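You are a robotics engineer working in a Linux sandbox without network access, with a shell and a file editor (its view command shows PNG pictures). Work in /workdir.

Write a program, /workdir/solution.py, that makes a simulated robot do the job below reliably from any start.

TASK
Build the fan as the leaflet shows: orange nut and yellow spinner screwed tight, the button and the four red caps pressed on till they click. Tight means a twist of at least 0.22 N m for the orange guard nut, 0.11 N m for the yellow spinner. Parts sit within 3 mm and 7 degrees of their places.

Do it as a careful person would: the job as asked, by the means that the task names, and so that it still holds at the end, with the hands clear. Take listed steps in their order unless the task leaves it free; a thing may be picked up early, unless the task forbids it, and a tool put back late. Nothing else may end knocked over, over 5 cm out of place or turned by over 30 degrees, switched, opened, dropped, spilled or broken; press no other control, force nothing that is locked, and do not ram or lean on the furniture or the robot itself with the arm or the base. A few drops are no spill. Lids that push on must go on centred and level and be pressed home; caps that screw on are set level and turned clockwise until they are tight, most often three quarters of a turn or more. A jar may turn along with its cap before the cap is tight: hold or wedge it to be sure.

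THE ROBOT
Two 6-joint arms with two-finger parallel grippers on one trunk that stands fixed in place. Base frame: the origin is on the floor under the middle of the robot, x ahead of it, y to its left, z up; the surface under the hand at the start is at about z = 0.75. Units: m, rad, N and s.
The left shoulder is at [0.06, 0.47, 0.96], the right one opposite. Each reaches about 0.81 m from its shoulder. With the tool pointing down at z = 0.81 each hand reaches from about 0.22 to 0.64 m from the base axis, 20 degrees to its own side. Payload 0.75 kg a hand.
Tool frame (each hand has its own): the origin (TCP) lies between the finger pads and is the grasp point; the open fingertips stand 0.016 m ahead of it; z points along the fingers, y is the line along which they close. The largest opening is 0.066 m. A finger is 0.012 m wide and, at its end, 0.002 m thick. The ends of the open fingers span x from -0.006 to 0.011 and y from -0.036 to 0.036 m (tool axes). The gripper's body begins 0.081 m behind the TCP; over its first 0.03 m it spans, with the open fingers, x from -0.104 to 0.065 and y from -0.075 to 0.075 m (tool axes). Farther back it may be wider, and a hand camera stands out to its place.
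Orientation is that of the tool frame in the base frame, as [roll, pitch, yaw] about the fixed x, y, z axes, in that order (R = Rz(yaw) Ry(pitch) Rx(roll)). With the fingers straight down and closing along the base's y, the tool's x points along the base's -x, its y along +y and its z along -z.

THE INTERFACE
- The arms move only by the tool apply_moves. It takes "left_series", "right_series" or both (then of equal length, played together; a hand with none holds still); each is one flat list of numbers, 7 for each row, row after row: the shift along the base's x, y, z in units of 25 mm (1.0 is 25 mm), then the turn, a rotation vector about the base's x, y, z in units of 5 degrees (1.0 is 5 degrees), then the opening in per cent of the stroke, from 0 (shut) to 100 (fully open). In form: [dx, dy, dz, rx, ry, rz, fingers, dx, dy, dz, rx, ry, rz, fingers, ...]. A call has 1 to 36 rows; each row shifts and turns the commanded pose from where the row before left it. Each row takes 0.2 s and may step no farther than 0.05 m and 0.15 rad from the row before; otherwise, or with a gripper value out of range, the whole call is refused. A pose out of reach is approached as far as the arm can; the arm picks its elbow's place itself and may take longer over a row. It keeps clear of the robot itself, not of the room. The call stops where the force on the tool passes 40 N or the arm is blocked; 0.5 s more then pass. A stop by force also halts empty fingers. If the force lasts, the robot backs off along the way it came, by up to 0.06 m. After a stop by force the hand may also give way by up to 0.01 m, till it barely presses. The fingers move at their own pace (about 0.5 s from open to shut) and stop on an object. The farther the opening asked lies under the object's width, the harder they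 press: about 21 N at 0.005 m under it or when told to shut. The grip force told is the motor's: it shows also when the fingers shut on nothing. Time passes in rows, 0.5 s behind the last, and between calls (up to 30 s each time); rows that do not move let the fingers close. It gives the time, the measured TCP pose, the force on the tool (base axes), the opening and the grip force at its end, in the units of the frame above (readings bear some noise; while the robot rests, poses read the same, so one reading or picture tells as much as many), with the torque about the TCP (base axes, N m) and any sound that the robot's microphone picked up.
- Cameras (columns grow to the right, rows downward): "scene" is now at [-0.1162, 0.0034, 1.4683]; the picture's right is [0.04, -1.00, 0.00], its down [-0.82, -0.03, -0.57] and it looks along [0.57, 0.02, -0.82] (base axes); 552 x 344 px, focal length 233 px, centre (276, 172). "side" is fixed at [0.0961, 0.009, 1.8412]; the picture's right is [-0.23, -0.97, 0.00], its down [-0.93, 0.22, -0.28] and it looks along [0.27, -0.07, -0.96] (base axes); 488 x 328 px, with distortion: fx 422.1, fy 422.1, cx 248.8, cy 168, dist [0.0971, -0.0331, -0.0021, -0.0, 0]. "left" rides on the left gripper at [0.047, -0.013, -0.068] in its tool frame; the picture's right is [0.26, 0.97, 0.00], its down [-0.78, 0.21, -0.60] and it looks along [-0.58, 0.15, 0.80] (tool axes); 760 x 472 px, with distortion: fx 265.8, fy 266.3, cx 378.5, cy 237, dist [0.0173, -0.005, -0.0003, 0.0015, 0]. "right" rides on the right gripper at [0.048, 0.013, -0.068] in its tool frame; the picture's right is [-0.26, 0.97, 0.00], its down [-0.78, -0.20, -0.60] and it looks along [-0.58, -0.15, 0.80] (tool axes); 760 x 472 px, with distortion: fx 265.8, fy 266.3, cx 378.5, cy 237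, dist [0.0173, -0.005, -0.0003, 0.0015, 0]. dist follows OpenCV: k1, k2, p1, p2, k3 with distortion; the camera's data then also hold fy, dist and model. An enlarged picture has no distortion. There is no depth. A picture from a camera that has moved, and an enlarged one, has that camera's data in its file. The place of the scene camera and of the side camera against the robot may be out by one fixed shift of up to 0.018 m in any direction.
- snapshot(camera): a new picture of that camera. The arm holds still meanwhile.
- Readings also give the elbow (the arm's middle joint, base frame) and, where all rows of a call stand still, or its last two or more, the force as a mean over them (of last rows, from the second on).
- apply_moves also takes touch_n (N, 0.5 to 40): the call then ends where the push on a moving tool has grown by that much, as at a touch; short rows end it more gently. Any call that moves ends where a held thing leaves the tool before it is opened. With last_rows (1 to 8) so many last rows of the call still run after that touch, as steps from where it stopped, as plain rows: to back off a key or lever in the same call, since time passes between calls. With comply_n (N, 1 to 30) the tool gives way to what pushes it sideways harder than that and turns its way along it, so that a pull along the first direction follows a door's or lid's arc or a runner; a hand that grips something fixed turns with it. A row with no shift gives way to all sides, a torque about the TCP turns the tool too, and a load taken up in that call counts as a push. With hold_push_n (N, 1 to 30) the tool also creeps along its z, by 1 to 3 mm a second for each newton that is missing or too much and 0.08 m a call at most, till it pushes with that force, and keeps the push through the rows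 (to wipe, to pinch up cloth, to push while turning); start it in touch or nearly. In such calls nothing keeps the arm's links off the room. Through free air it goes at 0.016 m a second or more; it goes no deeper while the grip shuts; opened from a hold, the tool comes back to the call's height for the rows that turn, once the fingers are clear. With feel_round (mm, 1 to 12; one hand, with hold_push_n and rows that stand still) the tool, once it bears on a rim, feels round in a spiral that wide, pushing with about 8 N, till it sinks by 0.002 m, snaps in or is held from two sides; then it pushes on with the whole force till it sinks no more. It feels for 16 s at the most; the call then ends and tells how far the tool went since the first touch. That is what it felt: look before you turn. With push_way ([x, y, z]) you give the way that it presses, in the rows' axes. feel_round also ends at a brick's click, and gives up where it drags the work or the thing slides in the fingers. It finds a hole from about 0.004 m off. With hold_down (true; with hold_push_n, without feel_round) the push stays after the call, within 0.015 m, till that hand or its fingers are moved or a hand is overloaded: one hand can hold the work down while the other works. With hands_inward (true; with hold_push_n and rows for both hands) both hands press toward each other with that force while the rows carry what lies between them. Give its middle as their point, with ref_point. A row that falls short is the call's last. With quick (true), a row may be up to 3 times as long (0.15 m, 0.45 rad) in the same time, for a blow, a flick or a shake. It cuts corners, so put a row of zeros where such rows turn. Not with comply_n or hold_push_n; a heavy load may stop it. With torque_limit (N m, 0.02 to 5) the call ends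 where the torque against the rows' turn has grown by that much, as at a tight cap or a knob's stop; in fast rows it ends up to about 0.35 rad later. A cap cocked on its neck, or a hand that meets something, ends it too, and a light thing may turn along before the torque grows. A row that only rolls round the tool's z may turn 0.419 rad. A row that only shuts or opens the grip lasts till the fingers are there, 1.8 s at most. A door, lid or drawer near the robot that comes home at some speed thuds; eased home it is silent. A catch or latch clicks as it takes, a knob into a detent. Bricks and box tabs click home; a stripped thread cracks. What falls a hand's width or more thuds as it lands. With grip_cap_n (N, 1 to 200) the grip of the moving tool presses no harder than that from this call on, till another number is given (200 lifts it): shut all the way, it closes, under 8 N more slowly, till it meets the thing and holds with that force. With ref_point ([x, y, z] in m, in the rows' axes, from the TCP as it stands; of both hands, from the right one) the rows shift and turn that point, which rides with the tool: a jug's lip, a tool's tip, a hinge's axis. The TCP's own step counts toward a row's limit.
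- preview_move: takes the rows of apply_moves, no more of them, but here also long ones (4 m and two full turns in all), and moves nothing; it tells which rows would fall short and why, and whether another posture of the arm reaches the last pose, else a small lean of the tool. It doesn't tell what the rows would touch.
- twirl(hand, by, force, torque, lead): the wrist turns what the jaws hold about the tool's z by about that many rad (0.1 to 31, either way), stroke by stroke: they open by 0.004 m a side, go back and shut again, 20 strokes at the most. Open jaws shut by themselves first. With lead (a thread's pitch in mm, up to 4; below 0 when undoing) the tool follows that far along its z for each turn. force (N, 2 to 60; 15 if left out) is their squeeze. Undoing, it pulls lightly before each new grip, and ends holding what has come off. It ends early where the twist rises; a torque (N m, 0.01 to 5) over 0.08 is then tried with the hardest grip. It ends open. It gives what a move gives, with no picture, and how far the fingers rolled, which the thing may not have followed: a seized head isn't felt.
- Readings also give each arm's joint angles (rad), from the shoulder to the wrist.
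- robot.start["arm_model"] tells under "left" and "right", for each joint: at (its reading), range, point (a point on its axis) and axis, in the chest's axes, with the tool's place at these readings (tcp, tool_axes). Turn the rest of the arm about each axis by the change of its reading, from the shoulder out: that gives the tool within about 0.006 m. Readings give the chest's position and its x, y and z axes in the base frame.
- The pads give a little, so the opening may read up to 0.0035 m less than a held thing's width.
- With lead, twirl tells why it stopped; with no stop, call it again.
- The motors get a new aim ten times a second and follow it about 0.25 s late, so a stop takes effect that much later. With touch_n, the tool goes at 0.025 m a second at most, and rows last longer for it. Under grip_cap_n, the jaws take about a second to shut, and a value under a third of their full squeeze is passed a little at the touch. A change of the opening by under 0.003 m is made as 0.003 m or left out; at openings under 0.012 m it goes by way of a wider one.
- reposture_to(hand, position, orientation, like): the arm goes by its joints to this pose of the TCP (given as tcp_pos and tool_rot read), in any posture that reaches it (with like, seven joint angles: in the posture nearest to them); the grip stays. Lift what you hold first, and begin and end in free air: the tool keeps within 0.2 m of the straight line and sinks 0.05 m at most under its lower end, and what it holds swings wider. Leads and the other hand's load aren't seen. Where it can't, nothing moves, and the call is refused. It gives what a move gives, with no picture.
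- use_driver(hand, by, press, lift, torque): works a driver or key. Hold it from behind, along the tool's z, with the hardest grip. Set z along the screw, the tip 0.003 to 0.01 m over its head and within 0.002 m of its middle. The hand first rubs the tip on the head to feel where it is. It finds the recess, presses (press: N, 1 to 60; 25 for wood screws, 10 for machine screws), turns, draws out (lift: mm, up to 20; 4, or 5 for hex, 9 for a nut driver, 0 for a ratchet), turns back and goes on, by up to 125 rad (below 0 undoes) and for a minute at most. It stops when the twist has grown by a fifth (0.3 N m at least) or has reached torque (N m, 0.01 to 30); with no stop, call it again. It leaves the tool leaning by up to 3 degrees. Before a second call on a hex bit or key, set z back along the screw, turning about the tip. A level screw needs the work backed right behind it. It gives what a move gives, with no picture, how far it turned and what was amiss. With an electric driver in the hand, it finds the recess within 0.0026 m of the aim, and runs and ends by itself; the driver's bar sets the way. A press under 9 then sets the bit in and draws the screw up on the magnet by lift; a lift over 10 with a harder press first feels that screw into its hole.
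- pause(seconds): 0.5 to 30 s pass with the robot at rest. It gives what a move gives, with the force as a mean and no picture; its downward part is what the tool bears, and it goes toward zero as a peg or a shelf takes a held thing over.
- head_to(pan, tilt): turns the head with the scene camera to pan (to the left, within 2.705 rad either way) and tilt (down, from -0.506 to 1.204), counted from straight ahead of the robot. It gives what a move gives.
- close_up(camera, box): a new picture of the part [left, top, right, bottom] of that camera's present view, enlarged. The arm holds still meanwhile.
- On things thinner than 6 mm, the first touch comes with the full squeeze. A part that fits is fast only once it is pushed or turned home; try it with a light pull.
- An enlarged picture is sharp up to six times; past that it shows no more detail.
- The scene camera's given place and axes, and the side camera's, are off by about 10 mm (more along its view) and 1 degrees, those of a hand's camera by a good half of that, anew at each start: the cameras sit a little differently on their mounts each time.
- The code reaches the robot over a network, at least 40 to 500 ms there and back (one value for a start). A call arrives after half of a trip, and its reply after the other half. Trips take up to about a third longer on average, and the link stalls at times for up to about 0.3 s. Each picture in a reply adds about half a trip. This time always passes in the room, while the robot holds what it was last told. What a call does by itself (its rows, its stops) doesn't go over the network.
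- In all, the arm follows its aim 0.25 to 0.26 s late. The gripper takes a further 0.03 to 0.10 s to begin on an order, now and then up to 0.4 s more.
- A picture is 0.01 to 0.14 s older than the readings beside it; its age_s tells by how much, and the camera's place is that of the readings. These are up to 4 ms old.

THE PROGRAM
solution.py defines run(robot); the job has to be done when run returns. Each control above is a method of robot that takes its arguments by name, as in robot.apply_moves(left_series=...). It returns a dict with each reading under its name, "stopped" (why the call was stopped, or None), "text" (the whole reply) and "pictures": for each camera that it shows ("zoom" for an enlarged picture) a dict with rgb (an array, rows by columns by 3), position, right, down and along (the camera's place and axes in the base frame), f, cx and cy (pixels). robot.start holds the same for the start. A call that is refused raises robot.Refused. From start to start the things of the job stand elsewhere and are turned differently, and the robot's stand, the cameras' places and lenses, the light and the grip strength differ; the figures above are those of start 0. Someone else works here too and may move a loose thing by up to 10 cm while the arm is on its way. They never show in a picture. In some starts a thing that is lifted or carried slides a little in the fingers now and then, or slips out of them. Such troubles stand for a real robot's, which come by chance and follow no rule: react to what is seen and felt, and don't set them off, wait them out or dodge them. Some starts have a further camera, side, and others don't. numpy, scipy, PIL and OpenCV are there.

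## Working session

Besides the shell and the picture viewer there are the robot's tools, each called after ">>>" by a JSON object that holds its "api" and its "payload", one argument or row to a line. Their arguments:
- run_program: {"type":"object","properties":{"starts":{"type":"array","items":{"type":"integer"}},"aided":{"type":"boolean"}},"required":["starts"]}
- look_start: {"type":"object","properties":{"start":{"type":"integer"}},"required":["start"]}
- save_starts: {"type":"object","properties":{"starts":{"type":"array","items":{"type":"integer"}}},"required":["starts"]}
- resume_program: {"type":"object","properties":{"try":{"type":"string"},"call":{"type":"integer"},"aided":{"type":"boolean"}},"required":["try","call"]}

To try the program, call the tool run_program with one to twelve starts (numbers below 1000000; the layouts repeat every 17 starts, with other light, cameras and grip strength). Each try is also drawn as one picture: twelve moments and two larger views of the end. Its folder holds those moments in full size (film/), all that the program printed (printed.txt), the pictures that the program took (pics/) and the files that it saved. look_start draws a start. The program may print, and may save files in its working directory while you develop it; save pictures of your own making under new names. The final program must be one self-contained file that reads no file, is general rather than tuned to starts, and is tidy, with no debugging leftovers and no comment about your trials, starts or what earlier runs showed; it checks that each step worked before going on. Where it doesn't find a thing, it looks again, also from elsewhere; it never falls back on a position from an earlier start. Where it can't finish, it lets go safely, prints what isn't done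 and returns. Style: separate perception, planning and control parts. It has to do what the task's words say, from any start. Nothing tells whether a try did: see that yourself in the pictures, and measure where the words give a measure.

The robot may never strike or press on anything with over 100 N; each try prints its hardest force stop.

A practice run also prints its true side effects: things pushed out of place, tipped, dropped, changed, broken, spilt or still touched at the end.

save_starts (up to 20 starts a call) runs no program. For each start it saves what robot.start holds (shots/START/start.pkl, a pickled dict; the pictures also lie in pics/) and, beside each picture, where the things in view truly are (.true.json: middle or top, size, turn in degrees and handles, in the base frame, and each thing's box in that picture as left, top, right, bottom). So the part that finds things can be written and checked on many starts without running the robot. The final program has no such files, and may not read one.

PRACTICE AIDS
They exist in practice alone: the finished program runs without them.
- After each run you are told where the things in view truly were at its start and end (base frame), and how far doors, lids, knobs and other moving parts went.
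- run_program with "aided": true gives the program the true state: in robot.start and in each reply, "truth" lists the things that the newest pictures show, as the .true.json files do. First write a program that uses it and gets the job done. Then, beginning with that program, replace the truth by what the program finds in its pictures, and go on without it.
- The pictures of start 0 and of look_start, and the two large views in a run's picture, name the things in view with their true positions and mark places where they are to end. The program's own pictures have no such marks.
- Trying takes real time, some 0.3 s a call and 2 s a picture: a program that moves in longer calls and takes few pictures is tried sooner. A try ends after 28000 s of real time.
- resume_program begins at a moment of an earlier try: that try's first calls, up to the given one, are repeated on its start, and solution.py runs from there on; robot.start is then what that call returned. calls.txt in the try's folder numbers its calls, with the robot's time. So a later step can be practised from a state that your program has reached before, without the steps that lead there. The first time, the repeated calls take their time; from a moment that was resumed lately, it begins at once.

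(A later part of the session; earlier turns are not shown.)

>>> {"api": "run_program", "payload": {
  "starts": [59,60,61,62,63,64,65,66,67,68,69,70],
  "aided": true
}}

```text
start 59: the program ran to its end; ended at 1401 s after 871 calls; force stops 0; side effects: none; picture: runs/069_start59/film.png
truly, at the start (base frame, m): fan foot with motor middle [0.556, 0.011, 0.835], turned -90.0 degrees; rear guard middle [0.599, 0.362, 0.785], turned 86.0 degrees; blue propeller middle [0.47, 0.165, 0.771], turned -90.0 degrees; front guard middle [0.636, -0.346, 0.785], turned 18.0 degrees; black push button middle [0.497, -0.133, 0.766], turned 62.0 degrees; orange guard nut middle [0.615, -0.135, 0.764], turned -90.0 degrees; yellow spinner middle [0.431, -0.159, 0.768], turned 33.0 degrees; red guard cap middle [0.563, -0.173, 0.766], turned 160.0 degrees; red guard cap middle [0.409, -0.264, 0.766], turned -123.0 degrees; red guard cap middle [0.401, -0.23, 0.766], turned -170.0 degrees; red guard cap middle [0.464, -0.384, 0.766], turned 78.0 degrees; fan parts board middle [0.545, 0.01, 0.754], turned -90.0 degrees
truly, at the end (base frame, m): fan foot with motor middle [0.432, -0.078, 0.835], turned -137.0 degrees; rear guard middle [0.451, -0.1, 0.88], turned -47.0 degrees; blue propeller middle [0.451, -0.101, 0.888], turned -25.0 degrees; front guard middle [0.451, -0.1, 0.922], turned 43.0 degrees; black push button middle [0.383, -0.027, 0.788], turned -16.0 degrees; orange guard nut middle [0.451, -0.1, 0.862], turned -113.0 degrees; yellow spinner middle [0.451, -0.1, 0.913], turned -147.0 degrees; red guard cap middle [0.448, -0.199, 0.908], turned -117.0 degrees; red guard cap middle [0.55, -0.104, 0.908], turned 145.0 degrees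; red guard cap middle [0.455, -0.001, 0.908], turned -102.0 degrees; red guard cap middle [0.352, -0.097, 0.908], turned 60.0 degrees; clothes peg jaw middle [0.6, -0.679, 0.86], turned to -0.0 degrees (shut 0.0, open 18.0); clothes peg middle [0.611, -0.679, 0.86], turned -89.0 degrees; clothes peg jaw middle [0.638, -0.679, 0.86], turned to -0.0 degrees (shut 0.0, open 18.0)
truly, parts that move: clothes peg jaw turns from 0 (shut) to 18 (open) degrees: -0 at the start, -0 to -0 on the way, -0 at the end; clothes peg jaw turns from 0 (shut) to 18 (open) degrees: -0 at the start, -0 to -0 on the way, -0 at the end; tumble dryer water tank slides from 0 (shut) to 200 (open) mm: 0 at the start, 0 to 0 on the way, 0 at the end; clothes peg jaw turns from 0 (shut) to 18 (open) degrees: -0 at the start, -0 to -0 on the way, -0 at the end; clothes peg jaw turns from 0 (shut) to 18 (open) degrees: -0 at the start, -0 to -0 on the way, -0 at the end
871 The fan is built.
calls 871 cpu 122 wall 1486

start 60: the program ran to its end; ended at 1255 s after 731 calls; force stops 0; side effects: none; picture: runs/069_start60/film.png
truly, at the start (base frame, m): fan foot with motor middle [0.456, -0.039, 0.835], turned -90.0 degrees; rear guard middle [0.5, 0.26, 0.785], turned -90.0 degrees; blue propeller middle [0.37, 0.115, 0.771], turned -90.0 degrees; front guard middle [0.564, -0.386, 0.785], turned 29.0 degrees; black push button middle [0.292, -0.006, 0.766], turned -169.0 degrees; orange guard nut middle [0.586, -0.182, 0.764], turned 124.0 degrees; yellow spinner middle [0.294, -0.114, 0.768], turned -51.0 degrees; red guard cap middle [0.295, -0.411, 0.766], turned 100.0 degrees; red guard cap middle [0.38, -0.399, 0.766], turned 116.0 degrees; red guard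 cap middle [0.395, -0.482, 0.759], turned -45.0 degrees; red guard cap middle [0.339, -0.426, 0.766], turned -139.0 degrees; fan parts board middle [0.445, -0.04, 0.754], turned -90.0 degrees; desk fan leaflet middle [0.764, 0.003, 0.883], turned -92.0 degrees
truly, at the end (base frame, m): fan foot with motor middle [0.33, -0.076, 0.835], turned -124.0 degrees; rear guard middle [0.353, -0.093, 0.879], turned -34.0 degrees; blue propeller middle [0.353, -0.093, 0.888], turned 28.0 degrees; front guard middle [0.353, -0.093, 0.922], turned 56.0 degrees; black push button middle [0.271, -0.038, 0.786], turned -85.0 degrees; orange guard nut middle [0.353, -0.093, 0.862], turned 110.0 degrees; yellow spinner middle [0.353, -0.093, 0.913], turned 34.0 degrees; red guard cap middle [0.335, 0.004, 0.906], turned 4.0 degrees; red guard cap middle [0.256, -0.111, 0.906], turned 117.0 degrees; red guard cap middle [0.371, -0.19, 0.908], turned 55.0 degrees; red guard cap middle [0.45, -0.074, 0.908], turned 36.0 degrees; clothes peg jaw middle [0.5, -0.729, 0.86], turned to -0.0 degrees (shut 0.0, open 18.0); clothes peg middle [0.511, -0.729, 0.86], turned -89.0 degrees; clothes peg jaw middle [0.538, -0.729, 0.86], turned to -0.0 degrees (shut 0.0, open 18.0); clothes peg middle [0.549, -0.729, 0.86], turned -92.0 degrees; clothes peg jaw middle [0.583, -0.73, 0.86], turned to -0.0 degrees (shut 0.0, open 18.0)
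truly, parts that move: clothes peg jaw turns from 0 (shut) to 18 (open) degrees: -0 at the start, -0 to -0 on the way, -0 at the end; clothes peg jaw turns from 0 (shut) to 18 (open) degrees: -0 at the start, -0 to -0 on the way, -0 at the end; clothes peg jaw turns from 0 (shut) to 18 (open) degrees: -0 at the start, -0 to -0 on the way, -0 at the end; clothes peg jaw turns from 0 (shut) to 18 (open) degrees: -0 at the start, -0 to -0 on the way, -0 at the end; clothes peg jaw turns from 0 (shut) to 18 (open) degrees: -0 at the start, -0 to -0 on the way, -0 at the end; tumble dryer water tank slides from 0 (shut) to 200 (open) mm: 0 at the start, 0 to 0 on the way, 0 at the end
731 The fan is built.
calls 731 cpu 114 wall 1354

start 61: the program ran to its end; ended at 1575 s after 908 calls; force stops 0; side effects: none; picture: runs/069_start61/film.png
truly, at the start (base frame, m): fan foot with motor middle [0.506, 0.111, 0.835], turned -90.0 degrees; rear guard middle [0.55, 0.41, 0.785], turned -90.0 degrees; blue propeller middle [0.373, 0.34, 0.771], turned 178.0 degrees; front guard middle [0.609, -0.223, 0.785], turned -73.0 degrees; black push button middle [0.343, 0.067, 0.766], turned -127.0 degrees; orange guard nut middle [0.595, -0.046, 0.764], turned -45.0 degrees; yellow spinner middle [0.342, -0.088, 0.768], turned -134.0 degrees; red guard cap middle [0.443, -0.089, 0.766], turned -66.0 degrees; red guard cap middle [0.366, -0.184, 0.766], turned 38.0 degrees; red guard cap middle [0.418, -0.182, 0.766], turned -7.0 degrees; red guard cap middle [0.41, -0.282, 0.766], turned 75.0 degrees; fan parts board middle [0.495, 0.11, 0.754], turned -90.0 degrees
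truly, at the end (base frame, m): fan foot with motor middle [0.296, -0.067, 0.827], turned -125.0 degrees; rear guard middle [0.308, -0.084, 0.876], turned -125.0 degrees; blue propeller middle [0.306, -0.085, 0.884], turned -133.0 degrees; front guard middle [0.61, -0.223, 0.785], turned -73.0 degrees; black push button middle [0.25, -0.027, 0.768], turned 135.0 degrees; orange guard nut middle [0.312, -0.085, 0.859], turned 162.0 degrees; yellow spinner middle [0.3, -0.085, 0.912], turned 174.0 degrees; red guard cap middle [0.456, -0.245, 0.766], turned -81.0 degrees; red guard cap middle [0.476, -0.205, 0.766], turned 20.0 degrees; red guard cap middle [0.377, -0.244, 0.766], turned -23.0 degrees; red guard cap middle [0.411, -0.282, 0.766], turned 75.0 degrees; fan parts board middle [0.495, 0.11, 0.754], turned -90.0 degrees
truly, parts that move: clothes peg jaw turns from 0 (shut) to 18 (open) degrees: -0 at the start, -0 to -0 on the way, -0 at the end; clothes peg jaw turns from 0 (shut) to 18 (open) degrees: -0 at the start, -0 to -0 on the way, -0 at the end; tumble dryer water tank slides from 0 (shut) to 200 (open) mm: 0 at the start, 0 to 0 on the way, 0 at the end; clothes peg jaw turns from 0 (shut) to 18 (open) degrees: -0 at the start, -0 to -0 on the way, -0 at the end; clothes peg jaw turns from 0 (shut) to 18 (open) degrees: -0 at the start, -0 to -0 on the way, -0 at the end; clothes peg jaw turns from 0 (shut) to 18 (open) degrees: -0 at the start, -0 to -0 on the way, -0 at the end; clothes peg jaw turns from 0 (shut) to 18 (open) degrees: -0 at the start, -0 to -0 on the way, -0 at the end
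276 Setback: the nut is not where it was.
632 Setback: the fan is not where it was.
665 Setback: the spinner is not on its seat.
717 Setback: the propeller is not on its seat.
767 Setback: the propeller is nowhere to be seen.
814 Setback: the propeller is nowhere to be seen.
861 Setback: the propeller is nowhere to be seen.
908 Setback: the propeller is nowhere to be seen.
halted
calls 908 cpu 342 wall 1834

start 62: the program ran to its end; ended at 1142 s after 815 calls; force stops 0; side effects: none; picture: runs/069_start62/film.png
truly, at the start (base frame, m): fan foot with motor middle [0.527, 0.018, 0.835], turned 179.0 degrees; rear guard middle [0.5, 0.31, 0.785], turned -90.0 degrees; blue propeller middle [0.37, 0.165, 0.771], turned -90.0 degrees; front guard middle [0.554, -0.361, 0.784], turned 114.0 degrees; black push button middle [0.281, -0.171, 0.763], turned 16.0 degrees; orange guard nut middle [0.517, -0.181, 0.764], turned -88.0 degrees; yellow spinner middle [0.292, -0.013, 0.768], turned -148.0 degrees; red guard cap middle [0.377, -0.054, 0.766], turned 64.0 degrees; red guard cap middle [0.305, -0.223, 0.766], turned -11.0 degrees; red guard cap middle [0.395, -0.236, 0.766], turned -117.0 degrees; red guard cap middle [0.301, -0.316, 0.766], turned -54.0 degrees; fan parts board middle [0.445, 0.01, 0.754], turned -90.0 degrees
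truly, at the end (base frame, m): fan foot with motor middle [0.367, -0.061, 0.835], turned 165.0 degrees; rear guard middle [0.358, -0.09, 0.88], turned 165.0 degrees; blue propeller middle [0.358, -0.09, 0.888], turned 43.0 degrees; front guard middle [0.358, -0.09, 0.922], turned 166.0 degrees; black push button middle [0.383, 0.007, 0.788], turned 140.0 degrees; orange guard nut middle [0.358, -0.09, 0.862], turned -101.0 degrees; yellow spinner middle [0.358, -0.09, 0.913], turned -169.0 degrees; red guard cap middle [0.308, -0.005, 0.908], turned -148.0 degrees; red guard cap middle [0.444, -0.04, 0.908], turned -75.0 degrees; red guard cap middle [0.273, -0.14, 0.908], turned -36.0 degrees; clothes peg jaw middle [0.5, -0.679, 0.86], turned to -0.0 degrees (shut 0.0, open 18.0); clothes peg middle [0.511, -0.679, 0.86], turned -89.0 degrees; clothes peg jaw middle [0.538, -0.679, 0.86], turned to -0.0 degrees (shut 0.0, open 18.0); clothes peg middle [0.549, -0.679, 0.86], turned -92.0 degrees; clothes peg jaw middle [0.583, -0.68, 0.86], turned to -0.0 degrees (shut 0.0, open 18.0); clothes peg middle [0.593, -0.679, 0.86], turned -91.0 degrees
truly, parts that move: clothes peg jaw turns from 0 (shut) to 18 (open) degrees: -0 at the start, -0 to -0 on the way, -0 at the end; clothes peg jaw turns from 0 (shut) to 18 (open) degrees: -0 at the start, -0 to -0 on the way, -0 at the end; clothes peg jaw turns from 0 (shut) to 18 (open) degrees: -0 at the start, -0 to -0 on the way, -0 at the end; clothes peg jaw turns from 0 (shut) to 18 (open) degrees: -0 at the start, -0 to -0 on the way, -0 at the end; clothes peg jaw turns from 0 (shut) to 18 (open) degrees: -0 at the start, -0 to -0 on the way, -0 at the end; tumble dryer water tank slides from 0 (shut) to 200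 (open) mm: 0 at the start, 0 to 0 on the way, 0 at the end
413 Setback: the left arm stopped: stopped in row 4 (left hand): the held thing left the tool; the commanded pose is now the measured one.
815 The fan is built.
calls 815 cpu 128 wall 1354

start 63: the program ran to its end; ended at 1106 s after 779 calls; force stops 0; side effects: none; picture: runs/069_start63/film.png
truly, at the start (base frame, m): fan foot with motor middle [0.536, 0.165, 0.835], turned -90.0 degrees; rear guard middle [0.5, 0.46, 0.785], turned -90.0 degrees; blue propeller middle [0.37, 0.315, 0.771], turned -90.0 degrees; front guard middle [0.548, -0.224, 0.784], turned 32.0 degrees; black push button middle [0.298, -0.019, 0.766], turned 140.0 degrees; orange guard nut middle [0.544, -0.009, 0.764], turned -71.0 degrees; yellow spinner middle [0.358, 0.002, 0.768], turned 33.0 degrees; red guard cap middle [0.34, 0.091, 0.766], turned -11.0 degrees; red guard cap middle [0.302, -0.165, 0.766], turned -111.0 degrees; red guard cap middle [0.322, -0.228, 0.766], turned 70.0 degrees; red guard cap middle [0.369, -0.103, 0.766], turned 162.0 degrees; fan parts board middle [0.445, 0.16, 0.754], turned -90.0 degrees; desk fan leaflet middle [0.762, 0.182, 0.883], turned -86.0 degrees
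truly, at the end (base frame, m): fan foot with motor middle [0.327, 0.124, 0.834], turned -111.0 degrees; rear guard middle [0.353, 0.112, 0.879], turned 158.0 degrees; blue propeller middle [0.353, 0.112, 0.888], turned -120.0 degrees; front guard middle [0.352, 0.113, 0.922], turned 158.0 degrees; black push button middle [0.261, 0.147, 0.786], turned 122.0 degrees; orange guard nut middle [0.353, 0.112, 0.862], turned -149.0 degrees; yellow spinner middle [0.352, 0.112, 0.913], turned 9.0 degrees; red guard cap middle [0.262, 0.073, 0.906], turned 39.0 degrees; red guard cap middle [0.392, 0.021, 0.908], turned 124.0 degrees; red guard cap middle [0.313, 0.203, 0.906], turned -40.0 degrees; red guard cap middle [0.443, 0.152, 0.908], turned 46.0 degrees; clothes peg jaw middle [0.5, -0.529, 0.86], turned to -0.0 degrees (shut 0.0, open 18.0); clothes peg middle [0.511, -0.529, 0.86], turned -89.0 degrees; clothes peg middle [0.499, -0.618, 0.86], turned -85.0 degrees; clothes peg jaw middle [0.539, -0.529, 0.86], turned to -0.0 degrees (shut 0.0, open 18.0); clothes peg middle [0.549, -0.529, 0.86], turned -92.0 degrees
truly, parts that move: clothes peg jaw turns from 0 (shut) to 18 (open) degrees: -0 at the start, -0 to -0 on the way, -0 at the end; clothes peg jaw turns from 0 (shut) to 18 (open) degrees: -0 at the start, -0 to -0 on the way, -0 at the end; clothes peg jaw turns from 0 (shut) to 18 (open) degrees: -0 at the start, -0 to -0 on the way, -0 at the end; tumble dryer water tank slides from 0 (shut) to 200 (open) mm: 0 at the start, 0 to 0 on the way, 0 at the end; clothes peg jaw turns from 0 (shut) to 18 (open) degrees: -0 at the start, -0 to -0 on the way, -0 at the end
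779 The fan is built.
calls 779 cpu 158 wall 1448

start 64: the program ran to its end; ended at 1149 s after 856 calls; force stops 0; side effects: none; picture: runs/069_start64/film.png
truly, at the start (base frame, m): fan foot with motor middle [0.456, 0.161, 0.835], turned -90.0 degrees; rear guard middle [0.5, 0.46, 0.785], turned -90.0 degrees; blue propeller middle [0.37, 0.315, 0.771], turned -90.0 degrees; front guard middle [0.52, -0.147, 0.785], turned 100.0 degrees; black push button middle [0.301, -0.046, 0.766], turned 148.0 degrees; orange guard nut middle [0.558, 0.009, 0.764], turned 4.0 degrees; yellow spinner middle [0.298, 0.194, 0.768], turned 65.0 degrees; red guard cap middle [0.431, -0.013, 0.766], turned 4.0 degrees; red guard cap middle [0.379, -0.075, 0.766], turned -42.0 degrees; red guard cap middle [0.365, -0.186, 0.766], turned -137.0 degrees; red guard cap middle [0.333, -0.271, 0.759], turned -74.0 degrees; fan parts board middle [0.445, 0.16, 0.754], turned -90.0 degrees; desk fan leaflet middle [0.744, 0.151, 0.883], turned -92.0 degrees
truly, at the end (base frame, m): fan foot with motor middle [0.327, 0.061, 0.835], turned -127.0 degrees; rear guard middle [0.35, 0.042, 0.879], turned 143.0 degrees; blue propeller middle [0.35, 0.043, 0.888], turned -49.0 degrees; front guard middle [0.35, 0.043, 0.922], turned 53.0 degrees; black push button middle [0.271, 0.102, 0.786], turned -178.0 degrees; orange guard nut middle [0.35, 0.042, 0.862], turned 1.0 degrees; yellow spinner middle [0.349, 0.043, 0.913], turned 44.0 degrees; red guard cap middle [0.336, 0.14, 0.906], turned -73.0 degrees; red guard cap middle [0.448, 0.056, 0.908], turned -22.0 degrees; red guard cap middle [0.252, 0.028, 0.906], turned -160.0 degrees; red guard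 cap middle [0.364, -0.056, 0.908], turned -7.0 degrees; clothes peg jaw middle [0.5, -0.529, 0.86], turned to -0.0 degrees (shut 0.0, open 18.0); clothes peg middle [0.511, -0.529, 0.86], turned -89.0 degrees; clothes peg middle [0.499, -0.618, 0.86], turned -85.0 degrees; clothes peg jaw middle [0.538, -0.529, 0.86], turned to -0.0 degrees (shut 0.0, open 18.0); clothes peg middle [0.549, -0.529, 0.86], turned -92.0 degrees
truly, parts that move: clothes peg jaw turns from 0 (shut) to 18 (open) degrees: -0 at the start, -0 to -0 on the way, -0 at the end; clothes peg jaw turns from 0 (shut) to 18 (open) degrees: -0 at the start, -0 to -0 on the way, -0 at the end; clothes peg jaw turns from 0 (shut) to 18 (open) degrees: -0 at the start, -0 to -0 on the way, -0 at the end; tumble dryer water tank slides from 0 (shut) to 200 (open) mm: 0 at the start, 0 to 0 on the way, 0 at the end; clothes peg jaw turns from 0 (shut) to 18 (open) degrees: -0 at the start, -0 to -0 on the way, -0 at the end; clothes peg jaw turns from 0 (shut) to 18 (open) degrees: -0 at the start, -0 to -0 on the way, -0 at the end
74 Setback: the fingers shut to 0 mm on the button.
856 The fan is built.
calls 856 cpu 147 wall 1472

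start 65: the program ran to its end; ended at 1044 s after 742 calls; force stops 0; side effects: none; picture: runs/069_start65/film.png
truly, at the start (base frame, m): fan foot with motor middle [0.456, 0.111, 0.835], turned -90.0 degrees; rear guard middle [0.498, 0.49, 0.785], turned -170.0 degrees; blue propeller middle [0.453, 0.288, 0.771], turned -164.0 degrees; front guard middle [0.534, -0.271, 0.784], turned -152.0 degrees; black push button middle [0.417, -0.074, 0.766], turned 16.0 degrees; orange guard nut middle [0.582, -0.105, 0.764], turned -153.0 degrees; yellow spinner middle [0.353, -0.067, 0.768], turned 25.0 degrees; red guard cap middle [0.299, -0.149, 0.766], turned 30.0 degrees; red guard cap middle [0.477, -0.12, 0.766], turned -101.0 degrees; red guard cap middle [0.512, -0.111, 0.766], turned 90.0 degrees; red guard cap middle [0.329, -0.263, 0.766], turned -45.0 degrees; fan parts board middle [0.445, 0.11, 0.754], turned -90.0 degrees
truly, at the end (base frame, m): fan foot with motor middle [0.328, 0.115, 0.835], turned -130.0 degrees; rear guard middle [0.349, 0.095, 0.88], turned 140.0 degrees; blue propeller middle [0.35, 0.095, 0.888], turned 168.0 degrees; front guard middle [0.349, 0.095, 0.922], turned 140.0 degrees; black push button middle [0.273, 0.159, 0.788], turned 42.0 degrees; orange guard nut middle [0.349, 0.095, 0.862], turned -157.0 degrees; yellow spinner middle [0.349, 0.095, 0.913], turned -8.0 degrees; red guard cap middle [0.448, 0.103, 0.908], turned -50.0 degrees; red guard cap middle [0.358, -0.004, 0.908], turned -45.0 degrees; red guard cap middle [0.251, 0.087, 0.908], turned 80.0 degrees; red guard cap middle [0.341, 0.194, 0.908], turned -124.0 degrees; clothes peg jaw middle [0.5, -0.579, 0.86],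 turned to -0.0 degrees (shut 0.0, open 18.0); clothes peg middle [0.511, -0.579, 0.86], turned -89.0 degrees; clothes peg jaw middle [0.538, -0.579, 0.86], turned to -0.0 degrees (shut 0.0, open 18.0); clothes peg middle [0.499, -0.668, 0.86], turned -85.0 degrees; clothes peg middle [0.549, -0.579, 0.86], turned -92.0 degrees
truly, parts that move: clothes peg jaw turns from 0 (shut) to 18 (open) degrees: -0 at the start, -0 to -0 on the way, -0 at the end; clothes peg jaw turns from 0 (shut) to 18 (open) degrees: -0 at the start, -0 to -0 on the way, -0 at the end; clothes peg jaw turns from 0 (shut) to 18 (open) degrees: -0 at the start, -0 to -0 on the way, -0 at the end; clothes peg jaw turns from 0 (shut) to 18 (open) degrees: -0 at the start, -0 to -0 on the way, -0 at the end; clothes peg jaw turns from 0 (shut) to 18 (open) degrees: -0 at the start, -0 to -0 on the way, -0 at the end; clothes peg jaw turns from 0 (shut) to 18 (open) degrees: -0 at the start, -0 to -0 on the way, -0 at the end; clothes peg jaw turns from 0 (shut) to 18 (open) degrees: -0 at the start, -0 to -0 on the way, -0 at the end; tumble dryer water tank slides from 0 (shut) to 200 (open) mm: 0 at the start, 0 to 0 on the way, 0 at the end
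481 Setback: the right arm stopped: stopped in row 3 (right hand): the held thing left the tool; the commanded pose is now the measured one.
742 The fan is built.
calls 742 cpu 138 wall 1359

start 66: the program ran to its end; ended at 1116 s after 727 calls; force stops 0; side effects: none; picture: runs/069_start66/film.png
truly, at the start (base frame, m): fan foot with motor middle [0.456, 0.061, 0.835], turned -90.0 degrees; rear guard middle [0.5, 0.405, 0.785], turned 176.0 degrees; blue propeller middle [0.37, 0.215, 0.771], turned -90.0 degrees; front guard middle [0.53, -0.258, 0.785], turned 14.0 degrees; black push button middle [0.295, -0.254, 0.766], turned 145.0 degrees; orange guard nut middle [0.569, -0.093, 0.764], turned -20.0 degrees; yellow spinner middle [0.359, -0.057, 0.768], turned 53.0 degrees; red guard cap middle [0.292, 0.078, 0.766], turned 100.0 degrees; red guard cap middle [0.336, -0.349, 0.759], turned -91.0 degrees; red guard cap middle [0.377, -0.197, 0.766], turned 92.0 degrees; red guard cap middle [0.376, -0.281, 0.766], turned -18.0 degrees; fan parts board middle [0.445, 0.06, 0.754], turned -90.0 degrees; clothes peg jaw middle [0.5, -0.629, 0.86], turned to -0.0 degrees (shut 0.0, open 18.0); clothes peg middle [0.511, -0.629, 0.86], turned -89.0 degrees; clothes peg jaw middle [0.538, -0.629, 0.86], turned to -0.0 degrees (shut 0.0, open 18.0); clothes peg middle [0.549, -0.629, 0.86], turned -92.0 degrees
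truly, at the end (base frame, m): fan foot with motor middle [0.351, -0.068, 0.834], turned -89.0 degrees; rear guard middle [0.379, -0.069, 0.879], turned -179.0 degrees; blue propeller middle [0.379, -0.068, 0.888], turned 143.0 degrees; front guard middle [0.378, -0.068, 0.922], turned 1.0 degrees; black push button middle [0.281, -0.07, 0.786], turned 56.0 degrees; orange guard nut middle [0.38, -0.069, 0.862], turned 7.0 degrees; yellow spinner middle [0.379, -0.069, 0.913], turned 92.0 degrees; red guard cap middle [0.448, 0.002, 0.908], turned 103.0 degrees; red guard cap middle [0.449, -0.138, 0.908], turned -142.0 degrees; red guard cap middle [0.308, 0.001, 0.906], turned -32.0 degrees; red guard cap middle [0.309, -0.139, 0.906], turned -2.0 degrees; clothes peg jaw middle [0.5, -0.629, 0.86], turned to -0.0 degrees (shut 0.0, open 18.0); clothes peg middle [0.511, -0.629, 0.86], turned -89.0 degrees; clothes peg jaw middle [0.538, -0.629, 0.86], turned to -0.0 degrees (shut 0.0, open 18.0); clothes peg middle [0.549, -0.629, 0.86], turned -92.0 degrees; clothes peg jaw middle [0.583, -0.63, 0.86], turned to -0.0 degrees (shut 0.0, open 18.0)
truly, parts that move: clothes peg jaw turns from 0 (shut) to 18 (open) degrees: -0 at the start, -0 to -0 on the way, -0 at the end; clothes peg jaw turns from 0 (shut) to 18 (open) degrees: -0 at the start, -0 to -0 on the way, -0 at the end; clothes peg jaw turns from 0 (shut) to 18 (open) degrees: -0 at the start, -0 to -0 on the way, -0 at the end; clothes peg jaw turns from 0 (shut) to 18 (open) degrees: -0 at the start, -0 to -0 on the way, -0 at the end; clothes peg jaw turns from 0 (shut) to 18 (open) degrees: -0 at the start, -0 to -0 on the way, -0 at the end; tumble dryer water tank slides from 0 (shut) to 200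 (open) mm: 0 at the start, 0 to 0 on the way, 0 at the end; clothes peg jaw turns from 0 (shut) to 18 (open) degrees: -0 at the start, -0 to -0 on the way, -0 at the end; clothes peg jaw turns from 0 (shut) to 18 (open) degrees: -0 at the start, -0 to -0 on the way, -0 at the end
727 The fan is built.
calls 727 cpu 124 wall 1293

start 67: the program ran to its end; ended at 1164 s after 851 calls; force stops 0; side effects: none; picture: runs/069_start67/film.png
truly, at the start (base frame, m): fan foot with motor middle [0.456, 0.011, 0.835], turned -90.0 degrees; rear guard middle [0.5, 0.31, 0.785], turned -90.0 degrees; blue propeller middle [0.37, 0.165, 0.771], turned -90.0 degrees; front guard middle [0.539, -0.327, 0.785], turned -7.0 degrees; black push button middle [0.328, -0.014, 0.766], turned 74.0 degrees; orange guard nut middle [0.607, -0.137, 0.763], turned 80.0 degrees; yellow spinner middle [0.35, -0.153, 0.768], turned 159.0 degrees; red guard cap middle [0.313, 0.028, 0.766], turned 91.0 degrees; red guard cap middle [0.387, -0.426, 0.759], turned 113.0 degrees; red guard cap middle [0.376, -0.272, 0.766], turned -94.0 degrees; red guard cap middle [0.306, -0.22, 0.766], turned -36.0 degrees; fan parts board middle [0.445, 0.01, 0.754], turned -90.0 degrees; clothes peg jaw middle [0.5, -0.679, 0.86], turned to -0.0 degrees (shut 0.0, open 18.0); clothes peg middle [0.511, -0.679, 0.86], turned -89.0 degrees; clothes peg jaw middle [0.538, -0.679, 0.86], turned to -0.0 degrees (shut 0.0, open 18.0); clothes peg jaw middle [0.583, -0.68, 0.86], turned to -0.0 degrees (shut 0.0, open 18.0)
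truly, at the end (base frame, m): fan foot with motor middle [0.338, -0.049, 0.834], turned -95.0 degrees; rear guard middle [0.367, -0.053, 0.879], turned -95.0 degrees; blue propeller middle [0.367, -0.053, 0.888], turned -52.0 degrees; front guard middle [0.366, -0.053, 0.922], turned -5.0 degrees; black push button middle [0.269, -0.045, 0.786], turned 80.0 degrees; orange guard nut middle [0.367, -0.053, 0.862], turned 127.0 degrees; yellow spinner middle [0.366, -0.053, 0.913], turned -86.0 degrees; red guard cap middle [0.442, 0.011, 0.909], turned 125.0 degrees; red guard cap middle [0.43, -0.128, 0.908], turned 69.0 degrees; red guard cap middle [0.291, -0.116, 0.906], turned 95.0 degrees; red guard cap middle [0.302, 0.023, 0.906], turned 19.0 degrees; clothes peg middle [0.511, -0.679, 0.86], turned -89.0 degrees; clothes peg jaw middle [0.538, -0.679, 0.86], turned to -0.0 degrees (shut 0.0, open 18.0); clothes peg middle [0.549, -0.679, 0.86], turned -92.0 degrees; clothes peg jaw middle [0.583, -0.68, 0.86], turned to -0.0 degrees (shut 0.0, open 18.0); clothes peg middle [0.593, -0.679, 0.86], turned -91.0 degrees
truly, parts that move: clothes peg jaw turns from 0 (shut) to 18 (open) degrees: -0 at the start, -0 to -0 on the way, -0 at the end; clothes peg jaw turns from 0 (shut) to 18 (open) degrees: -0 at the start, -0 to -0 on the way, -0 at the end; clothes peg jaw turns from 0 (shut) to 18 (open) degrees: -0 at the start, -0 to -0 on the way, -0 at the end; clothes peg jaw turns from 0 (shut) to 18 (open) degrees: -0 at the start, -0 to -0 on the way, -0 at the end; clothes peg jaw turns from 0 (shut) to 18 (open) degrees: -0 at the start, -0 to -0 on the way, -0 at the end; tumble dryer water tank slides from 0 (shut) to 200 (open) mm: 0 at the start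, 0 to 0 on the way, 0 at the end; clothes peg jaw turns from 0 (shut) to 18 (open) degrees: -0 at the start, -0 to -0 on the way, -0 at the end
452 Setback: the fingers shut to 0 mm on the spinner.
507 Setback: the right hand finds no free way.
851 The fan is built.
calls 851 cpu 167 wall 1523

start 68: the program ran to its end; ended at 1155 s after 829 calls; force stops 0; side effects: none; picture: runs/069_start68/film.png
truly, at the start (base frame, m): fan foot with motor middle [0.523, -0.029, 0.835], turned -69.0 degrees; rear guard middle [0.5, 0.31, 0.785], turned -90.0 degrees; blue propeller middle [0.37, 0.165, 0.771], turned -90.0 degrees; front guard middle [0.471, -0.379, 0.785], turned -17.0 degrees; black push button middle [0.455, -0.199, 0.766], turned 150.0 degrees; orange guard nut middle [0.57, -0.19, 0.764], turned 85.0 degrees; yellow spinner middle [0.291, -0.168, 0.768], turned 87.0 degrees; red guard cap middle [0.275, -0.148, 0.758], turned 86.0 degrees; red guard cap middle [0.311, -0.371, 0.766], turned 111.0 degrees; red guard cap middle [0.39, -0.234, 0.766], turned 35.0 degrees; red guard cap middle [0.314, -0.29, 0.766], turned 68.0 degrees; fan parts board middle [0.445, 0.01, 0.754], turned -90.0 degrees
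truly, at the end (base frame, m): fan foot with motor middle [0.339, -0.095, 0.835], turned -54.0 degrees; rear guard middle [0.363, -0.079, 0.88], turned -54.0 degrees; blue propeller middle [0.364, -0.079, 0.888], turned -27.0 degrees; front guard middle [0.364, -0.079, 0.922], turned 36.0 degrees; black push button middle [0.283, -0.137, 0.788], turned 43.0 degrees; orange guard nut middle [0.364, -0.079, 0.862], turned 152.0 degrees; yellow spinner middle [0.364, -0.079, 0.913], turned -133.0 degrees; red guard cap middle [0.266, -0.063, 0.908], turned -17.0 degrees; red guard cap middle [0.461, -0.094, 0.908], turned -92.0 degrees; red guard cap middle [0.379, 0.019, 0.908], turned -2.0 degrees; red guard cap middle [0.347, -0.176, 0.908], turned 136.0 degrees; clothes peg jaw middle [0.5, -0.679, 0.86], turned to -0.0 degrees (shut 0.0, open 18.0); clothes peg middle [0.511, -0.679, 0.86], turned -89.0 degrees; clothes peg jaw middle [0.538, -0.679, 0.86], turned to -0.0 degrees (shut 0.0, open 18.0); clothes peg middle [0.549, -0.679, 0.86], turned -92.0 degrees; clothes peg jaw middle [0.583, -0.68, 0.86], turned to -0.0 degrees (shut 0.0, open 18.0)
truly, parts that move: clothes peg jaw turns from 0 (shut) to 18 (open) degrees: -0 at the start, -0 to -0 on the way, -0 at the end; clothes peg jaw turns from 0 (shut) to 18 (open) degrees: -0 at the start, -0 to -0 on the way, -0 at the end; clothes peg jaw turns from 0 (shut) to 18 (open) degrees: -0 at the start, -0 to -0 on the way, -0 at the end; clothes peg jaw turns from 0 (shut) to 18 (open) degrees: -0 at the start, -0 to -0 on the way, -0 at the end; clothes peg jaw turns from 0 (shut) to 18 (open) degrees: -0 at the start, -0 to -0 on the way, -0 at the end; tumble dryer water tank slides from 0 (shut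) to 200 (open) mm: 0 at the start, 0 to 0 on the way, 0 at the end
263 Setback: the fingers shut to 0 mm on the nut.
829 The fan is built.
calls 829 cpu 207 wall 1610

start 69: the program ran to its end; ended at 1500 s after 812 calls; force stops 0; side effects: none; picture: runs/069_start69/film.png
truly, at the start (base frame, m): fan foot with motor middle [0.57, 0.133, 0.835], turned 93.0 degrees; rear guard middle [0.55, 0.46, 0.785], turned -90.0 degrees; blue propeller middle [0.42, 0.315, 0.771], turned -90.0 degrees; front guard middle [0.55, -0.14, 0.785], turned -90.0 degrees; black push button middle [0.343, 0.2, 0.766], turned 129.0 degrees; orange guard nut middle [0.585, 0.018, 0.764], turned 38.0 degrees; yellow spinner middle [0.343, -0.16, 0.768], turned -38.0 degrees; red guard cap middle [0.319, -0.048, 0.758], turned 94.0 degrees; red guard cap middle [0.474, -0.284, 0.759], turned 68.0 degrees; red guard cap middle [0.378, -0.098, 0.766], turned -32.0 degrees; red guard cap middle [0.418, -0.171, 0.766], turned -108.0 degrees; fan parts board middle [0.495, 0.16, 0.754], turned -90.0 degrees; desk fan leaflet middle [0.808, 0.219, 0.883], turned -92.0 degrees
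truly, at the end (base frame, m): fan foot with motor middle [0.427, 0.062, 0.835], turned 66.0 degrees; rear guard middle [0.402, 0.075, 0.88], turned -114.0 degrees; blue propeller middle [0.401, 0.075, 0.888], turned -127.0 degrees; front guard middle [0.402, 0.075, 0.922], turned -25.0 degrees; black push button middle [0.492, 0.034, 0.788], turned 175.0 degrees; orange guard nut middle [0.401, 0.075, 0.862], turned -55.0 degrees; yellow spinner middle [0.401, 0.075, 0.913], turned 3.0 degrees; red guard cap middle [0.494, 0.11, 0.908], turned -123.0 degrees; red guard cap middle [0.436, -0.017, 0.908], turned -22.0 degrees; red guard cap middle [0.367, 0.168, 0.908], turned -94.0 degrees; red guard cap middle [0.309, 0.04, 0.908], turned -179.0 degrees; clothes peg jaw middle [0.55, -0.529, 0.86], turned to -0.0 degrees (shut 0.0, open 18.0); clothes peg middle [0.561, -0.529, 0.86], turned -89.0 degrees; clothes peg middle [0.549, -0.618, 0.86], turned -85.0 degrees; clothes peg jaw middle [0.589, -0.529, 0.86], turned to -0.0 degrees (shut 0.0, open 18.0); clothes peg middle [0.599, -0.529, 0.86], turned -92.0 degrees
truly, parts that move: clothes peg jaw turns from 0 (shut) to 18 (open) degrees: -0 at the start, -0 to -0 on the way, -0 at the end; clothes peg jaw turns from 0 (shut) to 18 (open) degrees: -0 at the start, -0 to -0 on the way, -0 at the end; clothes peg jaw turns from 0 (shut) to 18 (open) degrees: -0 at the start, -0 to -0 on the way, -0 at the end; clothes peg jaw turns from 0 (shut) to 18 (open) degrees: -0 at the start, -0 to -0 on the way, -0 at the end; clothes peg jaw turns from 0 (shut) to 18 (open) degrees: -0 at the start, -0 to -0 on the way, -0 at the end; tumble dryer water tank slides from 0 (shut) to 200 (open) mm: 0 at the start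, 0 to 0 on the way, 0 at the end; clothes peg jaw turns from 0 (shut) to 18 (open) degrees: -0 at the start, -0 to -0 on the way, -0 at the end
728 Setback: the cap is not where it was.
812 The fan is built.
calls 812 cpu 141 wall 1573

start 70: the program ran to its end; ended at 1577 s after 943 calls; force stops 0; side effects: none; picture: runs/069_start70/film.png
truly, at the start (base frame, m): fan foot with motor middle [0.506, 0.161, 0.835], turned -90.0 degrees; rear guard middle [0.55, 0.46, 0.785], turned -90.0 degrees; blue propeller middle [0.42, 0.315, 0.771], turned -90.0 degrees; front guard middle [0.573, -0.183, 0.785], turned 72.0 degrees; black push button middle [0.328, -0.122, 0.762], turned -11.0 degrees; orange guard nut middle [0.554, -0.015, 0.764], turned 88.0 degrees; yellow spinner middle [0.451, -0.019, 0.768], turned 38.0 degrees; red guard cap middle [0.368, 0.051, 0.766], turned 97.0 degrees; red guard cap middle [0.354, -0.255, 0.759], turned -13.0 degrees; red guard cap middle [0.422, -0.144, 0.766], turned 178.0 degrees; red guard cap middle [0.428, -0.237, 0.766], turned -65.0 degrees; fan parts board middle [0.495, 0.16, 0.754], turned -90.0 degrees
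truly, at the end (base frame, m): fan foot with motor middle [0.381, -0.082, 0.834], turned -73.0 degrees; rear guard middle [0.409, -0.075, 0.879], turned 107.0 degrees; blue propeller middle [0.409, -0.075, 0.888], turned 118.0 degrees; front guard middle [0.409, -0.075, 0.922], turned 17.0 degrees; black push button middle [0.315, -0.103, 0.786], turned 133.0 degrees; orange guard nut middle [0.409, -0.075, 0.862], turned 136.0 degrees; yellow spinner middle [0.409, -0.075, 0.913], turned 105.0 degrees; red guard cap middle [0.456, 0.012, 0.908], turned -2.0 degrees; red guard cap middle [0.496, -0.122, 0.908], turned -145.0 degrees; red guard cap middle [0.322, -0.028, 0.906], turned 66.0 degrees; red guard cap middle [0.362, -0.162, 0.906], turned 72.0 degrees; clothes peg jaw middle [0.55, -0.529, 0.86], turned to -0.0 degrees (shut 0.0, open 18.0); clothes peg middle [0.561, -0.529, 0.86], turned -89.0 degrees; clothes peg middle [0.549, -0.618, 0.86], turned -85.0 degrees; clothes peg jaw middle [0.588, -0.529, 0.86], turned to -0.0 degrees (shut 0.0, open 18.0); clothes peg middle [0.599, -0.529, 0.86], turned -92.0 degrees
truly, parts that move: clothes peg jaw turns from 0 (shut) to 18 (open) degrees: -0 at the start, -0 to -0 on the way, -0 at the end; tumble dryer water tank slides from 0 (shut) to 200 (open) mm: 0 at the start, 0 to 0 on the way, 0 at the end; clothes peg jaw turns from 0 (shut) to 18 (open) degrees: -0 at the start, -0 to -0 on the way, -0 at the end; clothes peg jaw turns from 0 (shut) to 18 (open) degrees: -0 at the start, -0 to -0 on the way, -0 at the end; clothes peg jaw turns from 0 (shut) to 18 (open) degrees: -0 at the start, -0 to -0 on the way, -0 at the end; clothes peg jaw turns from 0 (shut) to 18 (open) degrees: -0 at the start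, -0 to -0 on the way, -0 at the end; clothes peg jaw turns from 0 (shut) to 18 (open) degrees: -0 at the start, -0 to -0 on the way, -0 at the end
269 Setback: the fan is not where it was.
705 Setback: the right hand finds no free way.
943 The fan is built.
calls 943 cpu 163 wall 1768
```

```bash
cd /workdir; grep -E " cost |plan_station|PRINT" runs/069_start61/trace.txt | grep -v "take\|grasp\|drag " | cut -c1-200; grep -A1 plan_station runs/069_start61/trace.txt | cut -c1-120
```

```text
  66   plan_station 
  66  -> left button [340.1  67.5 757.3] tilt 0.1 yaw 0.0 err [-2.9  0.5 -0.2] tilt 0 tilt -8 cost 0.1 step 0  (178s)
 102  -> right cap [441.3 -88.3 757.2] tilt 0.3 yaw -0.0 err [-1.7  0.7  0.2] tilt 0 tilt 0 cost 0.4 to [ 455. -245.  757.]  
 136  -> right cap [ 416.6 -181.5  757.2] tilt 0.2 yaw -0.0 err [-1.4  0.4  0.2] tilt 0 tilt 0 cost 1.2 to [ 375. -245.  757.]  
 169  -> right cap [ 364.6 -183.8  757.2] tilt 0.1 yaw -0.0 err [-1.4  0.2  0.2] tilt 0 tilt 0 cost 1.2 to [ 475. -205.  757.]  
 200  -> right spinner [340.3 -88.6 756.3] tilt 0.2 yaw 2.2 err [-1.7 -0.7 -1.2] tilt 0 tilt 0 cost 2.0 to [ 415. -225.  757.]  (4s)
 236  -> left foot [534.  111.3 757.2] tilt 0.5 yaw 179.9 err [-0.7  0.3  0.4] tilt 0 tilt 22 cost 0.7 to [408.  -66.1 757. ]  (3s)
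 272  -> right nut [593.8 -44.7 756.8] tilt 0.4 yaw -0.0 err [-1.2  1.3 -0.2] tilt 0 tilt 33 cost 3.6 to [395. 115. 757.]  
 276 PRINT Setback: the nut is not where it was.
 281  -> left rear guard [547.  411.9 756.6] tilt 0.1 yaw 0.2 err [-3.   1.9 -1. ] tilt 0 yaw -90.0 tilt 15 cost 0.3 step 1  
 325  -> left nut [559.6  30.  756.6] tilt 0.5 yaw -0.0 err [-1.3  1.  -0.3] tilt 0 tilt -28 cost 2.2 step 2  
 509   plan_station 
 509  -> left propeller [369.6 341.1 756.8] tilt 0.1 yaw 86.1 err [-3.4  1.1 -0.2] tilt 0 tilt 22 cost 0.7 step 3  (5s)
 545  -> right spinner [ 416.9 -222.6  756.2] tilt 0.1 yaw -14.8 err [-1.1  0.4 -1.3] tilt 0 tilt -22 cost 0.9 step 4  
 632 PRINT Setback: the fan is not where it was.
 665 PRINT Setback: the spinner is not on its seat.
 717 PRINT Setback: the propeller is not on its seat.
 767 PRINT Setback: the propeller is nowhere to be seen.
 814 PRINT Setback: the propeller is nowhere to be seen.
 861 PRINT Setback: the propeller is nowhere to be seen.
 908 PRINT Setback: the propeller is nowhere to be seen.
  66   plan_station 
  66    -> [408.  -66.1 757. ]  (178s)
--
 509   plan_station 
 509    -> [371.8 -68.1 755.8]  (5s)
```

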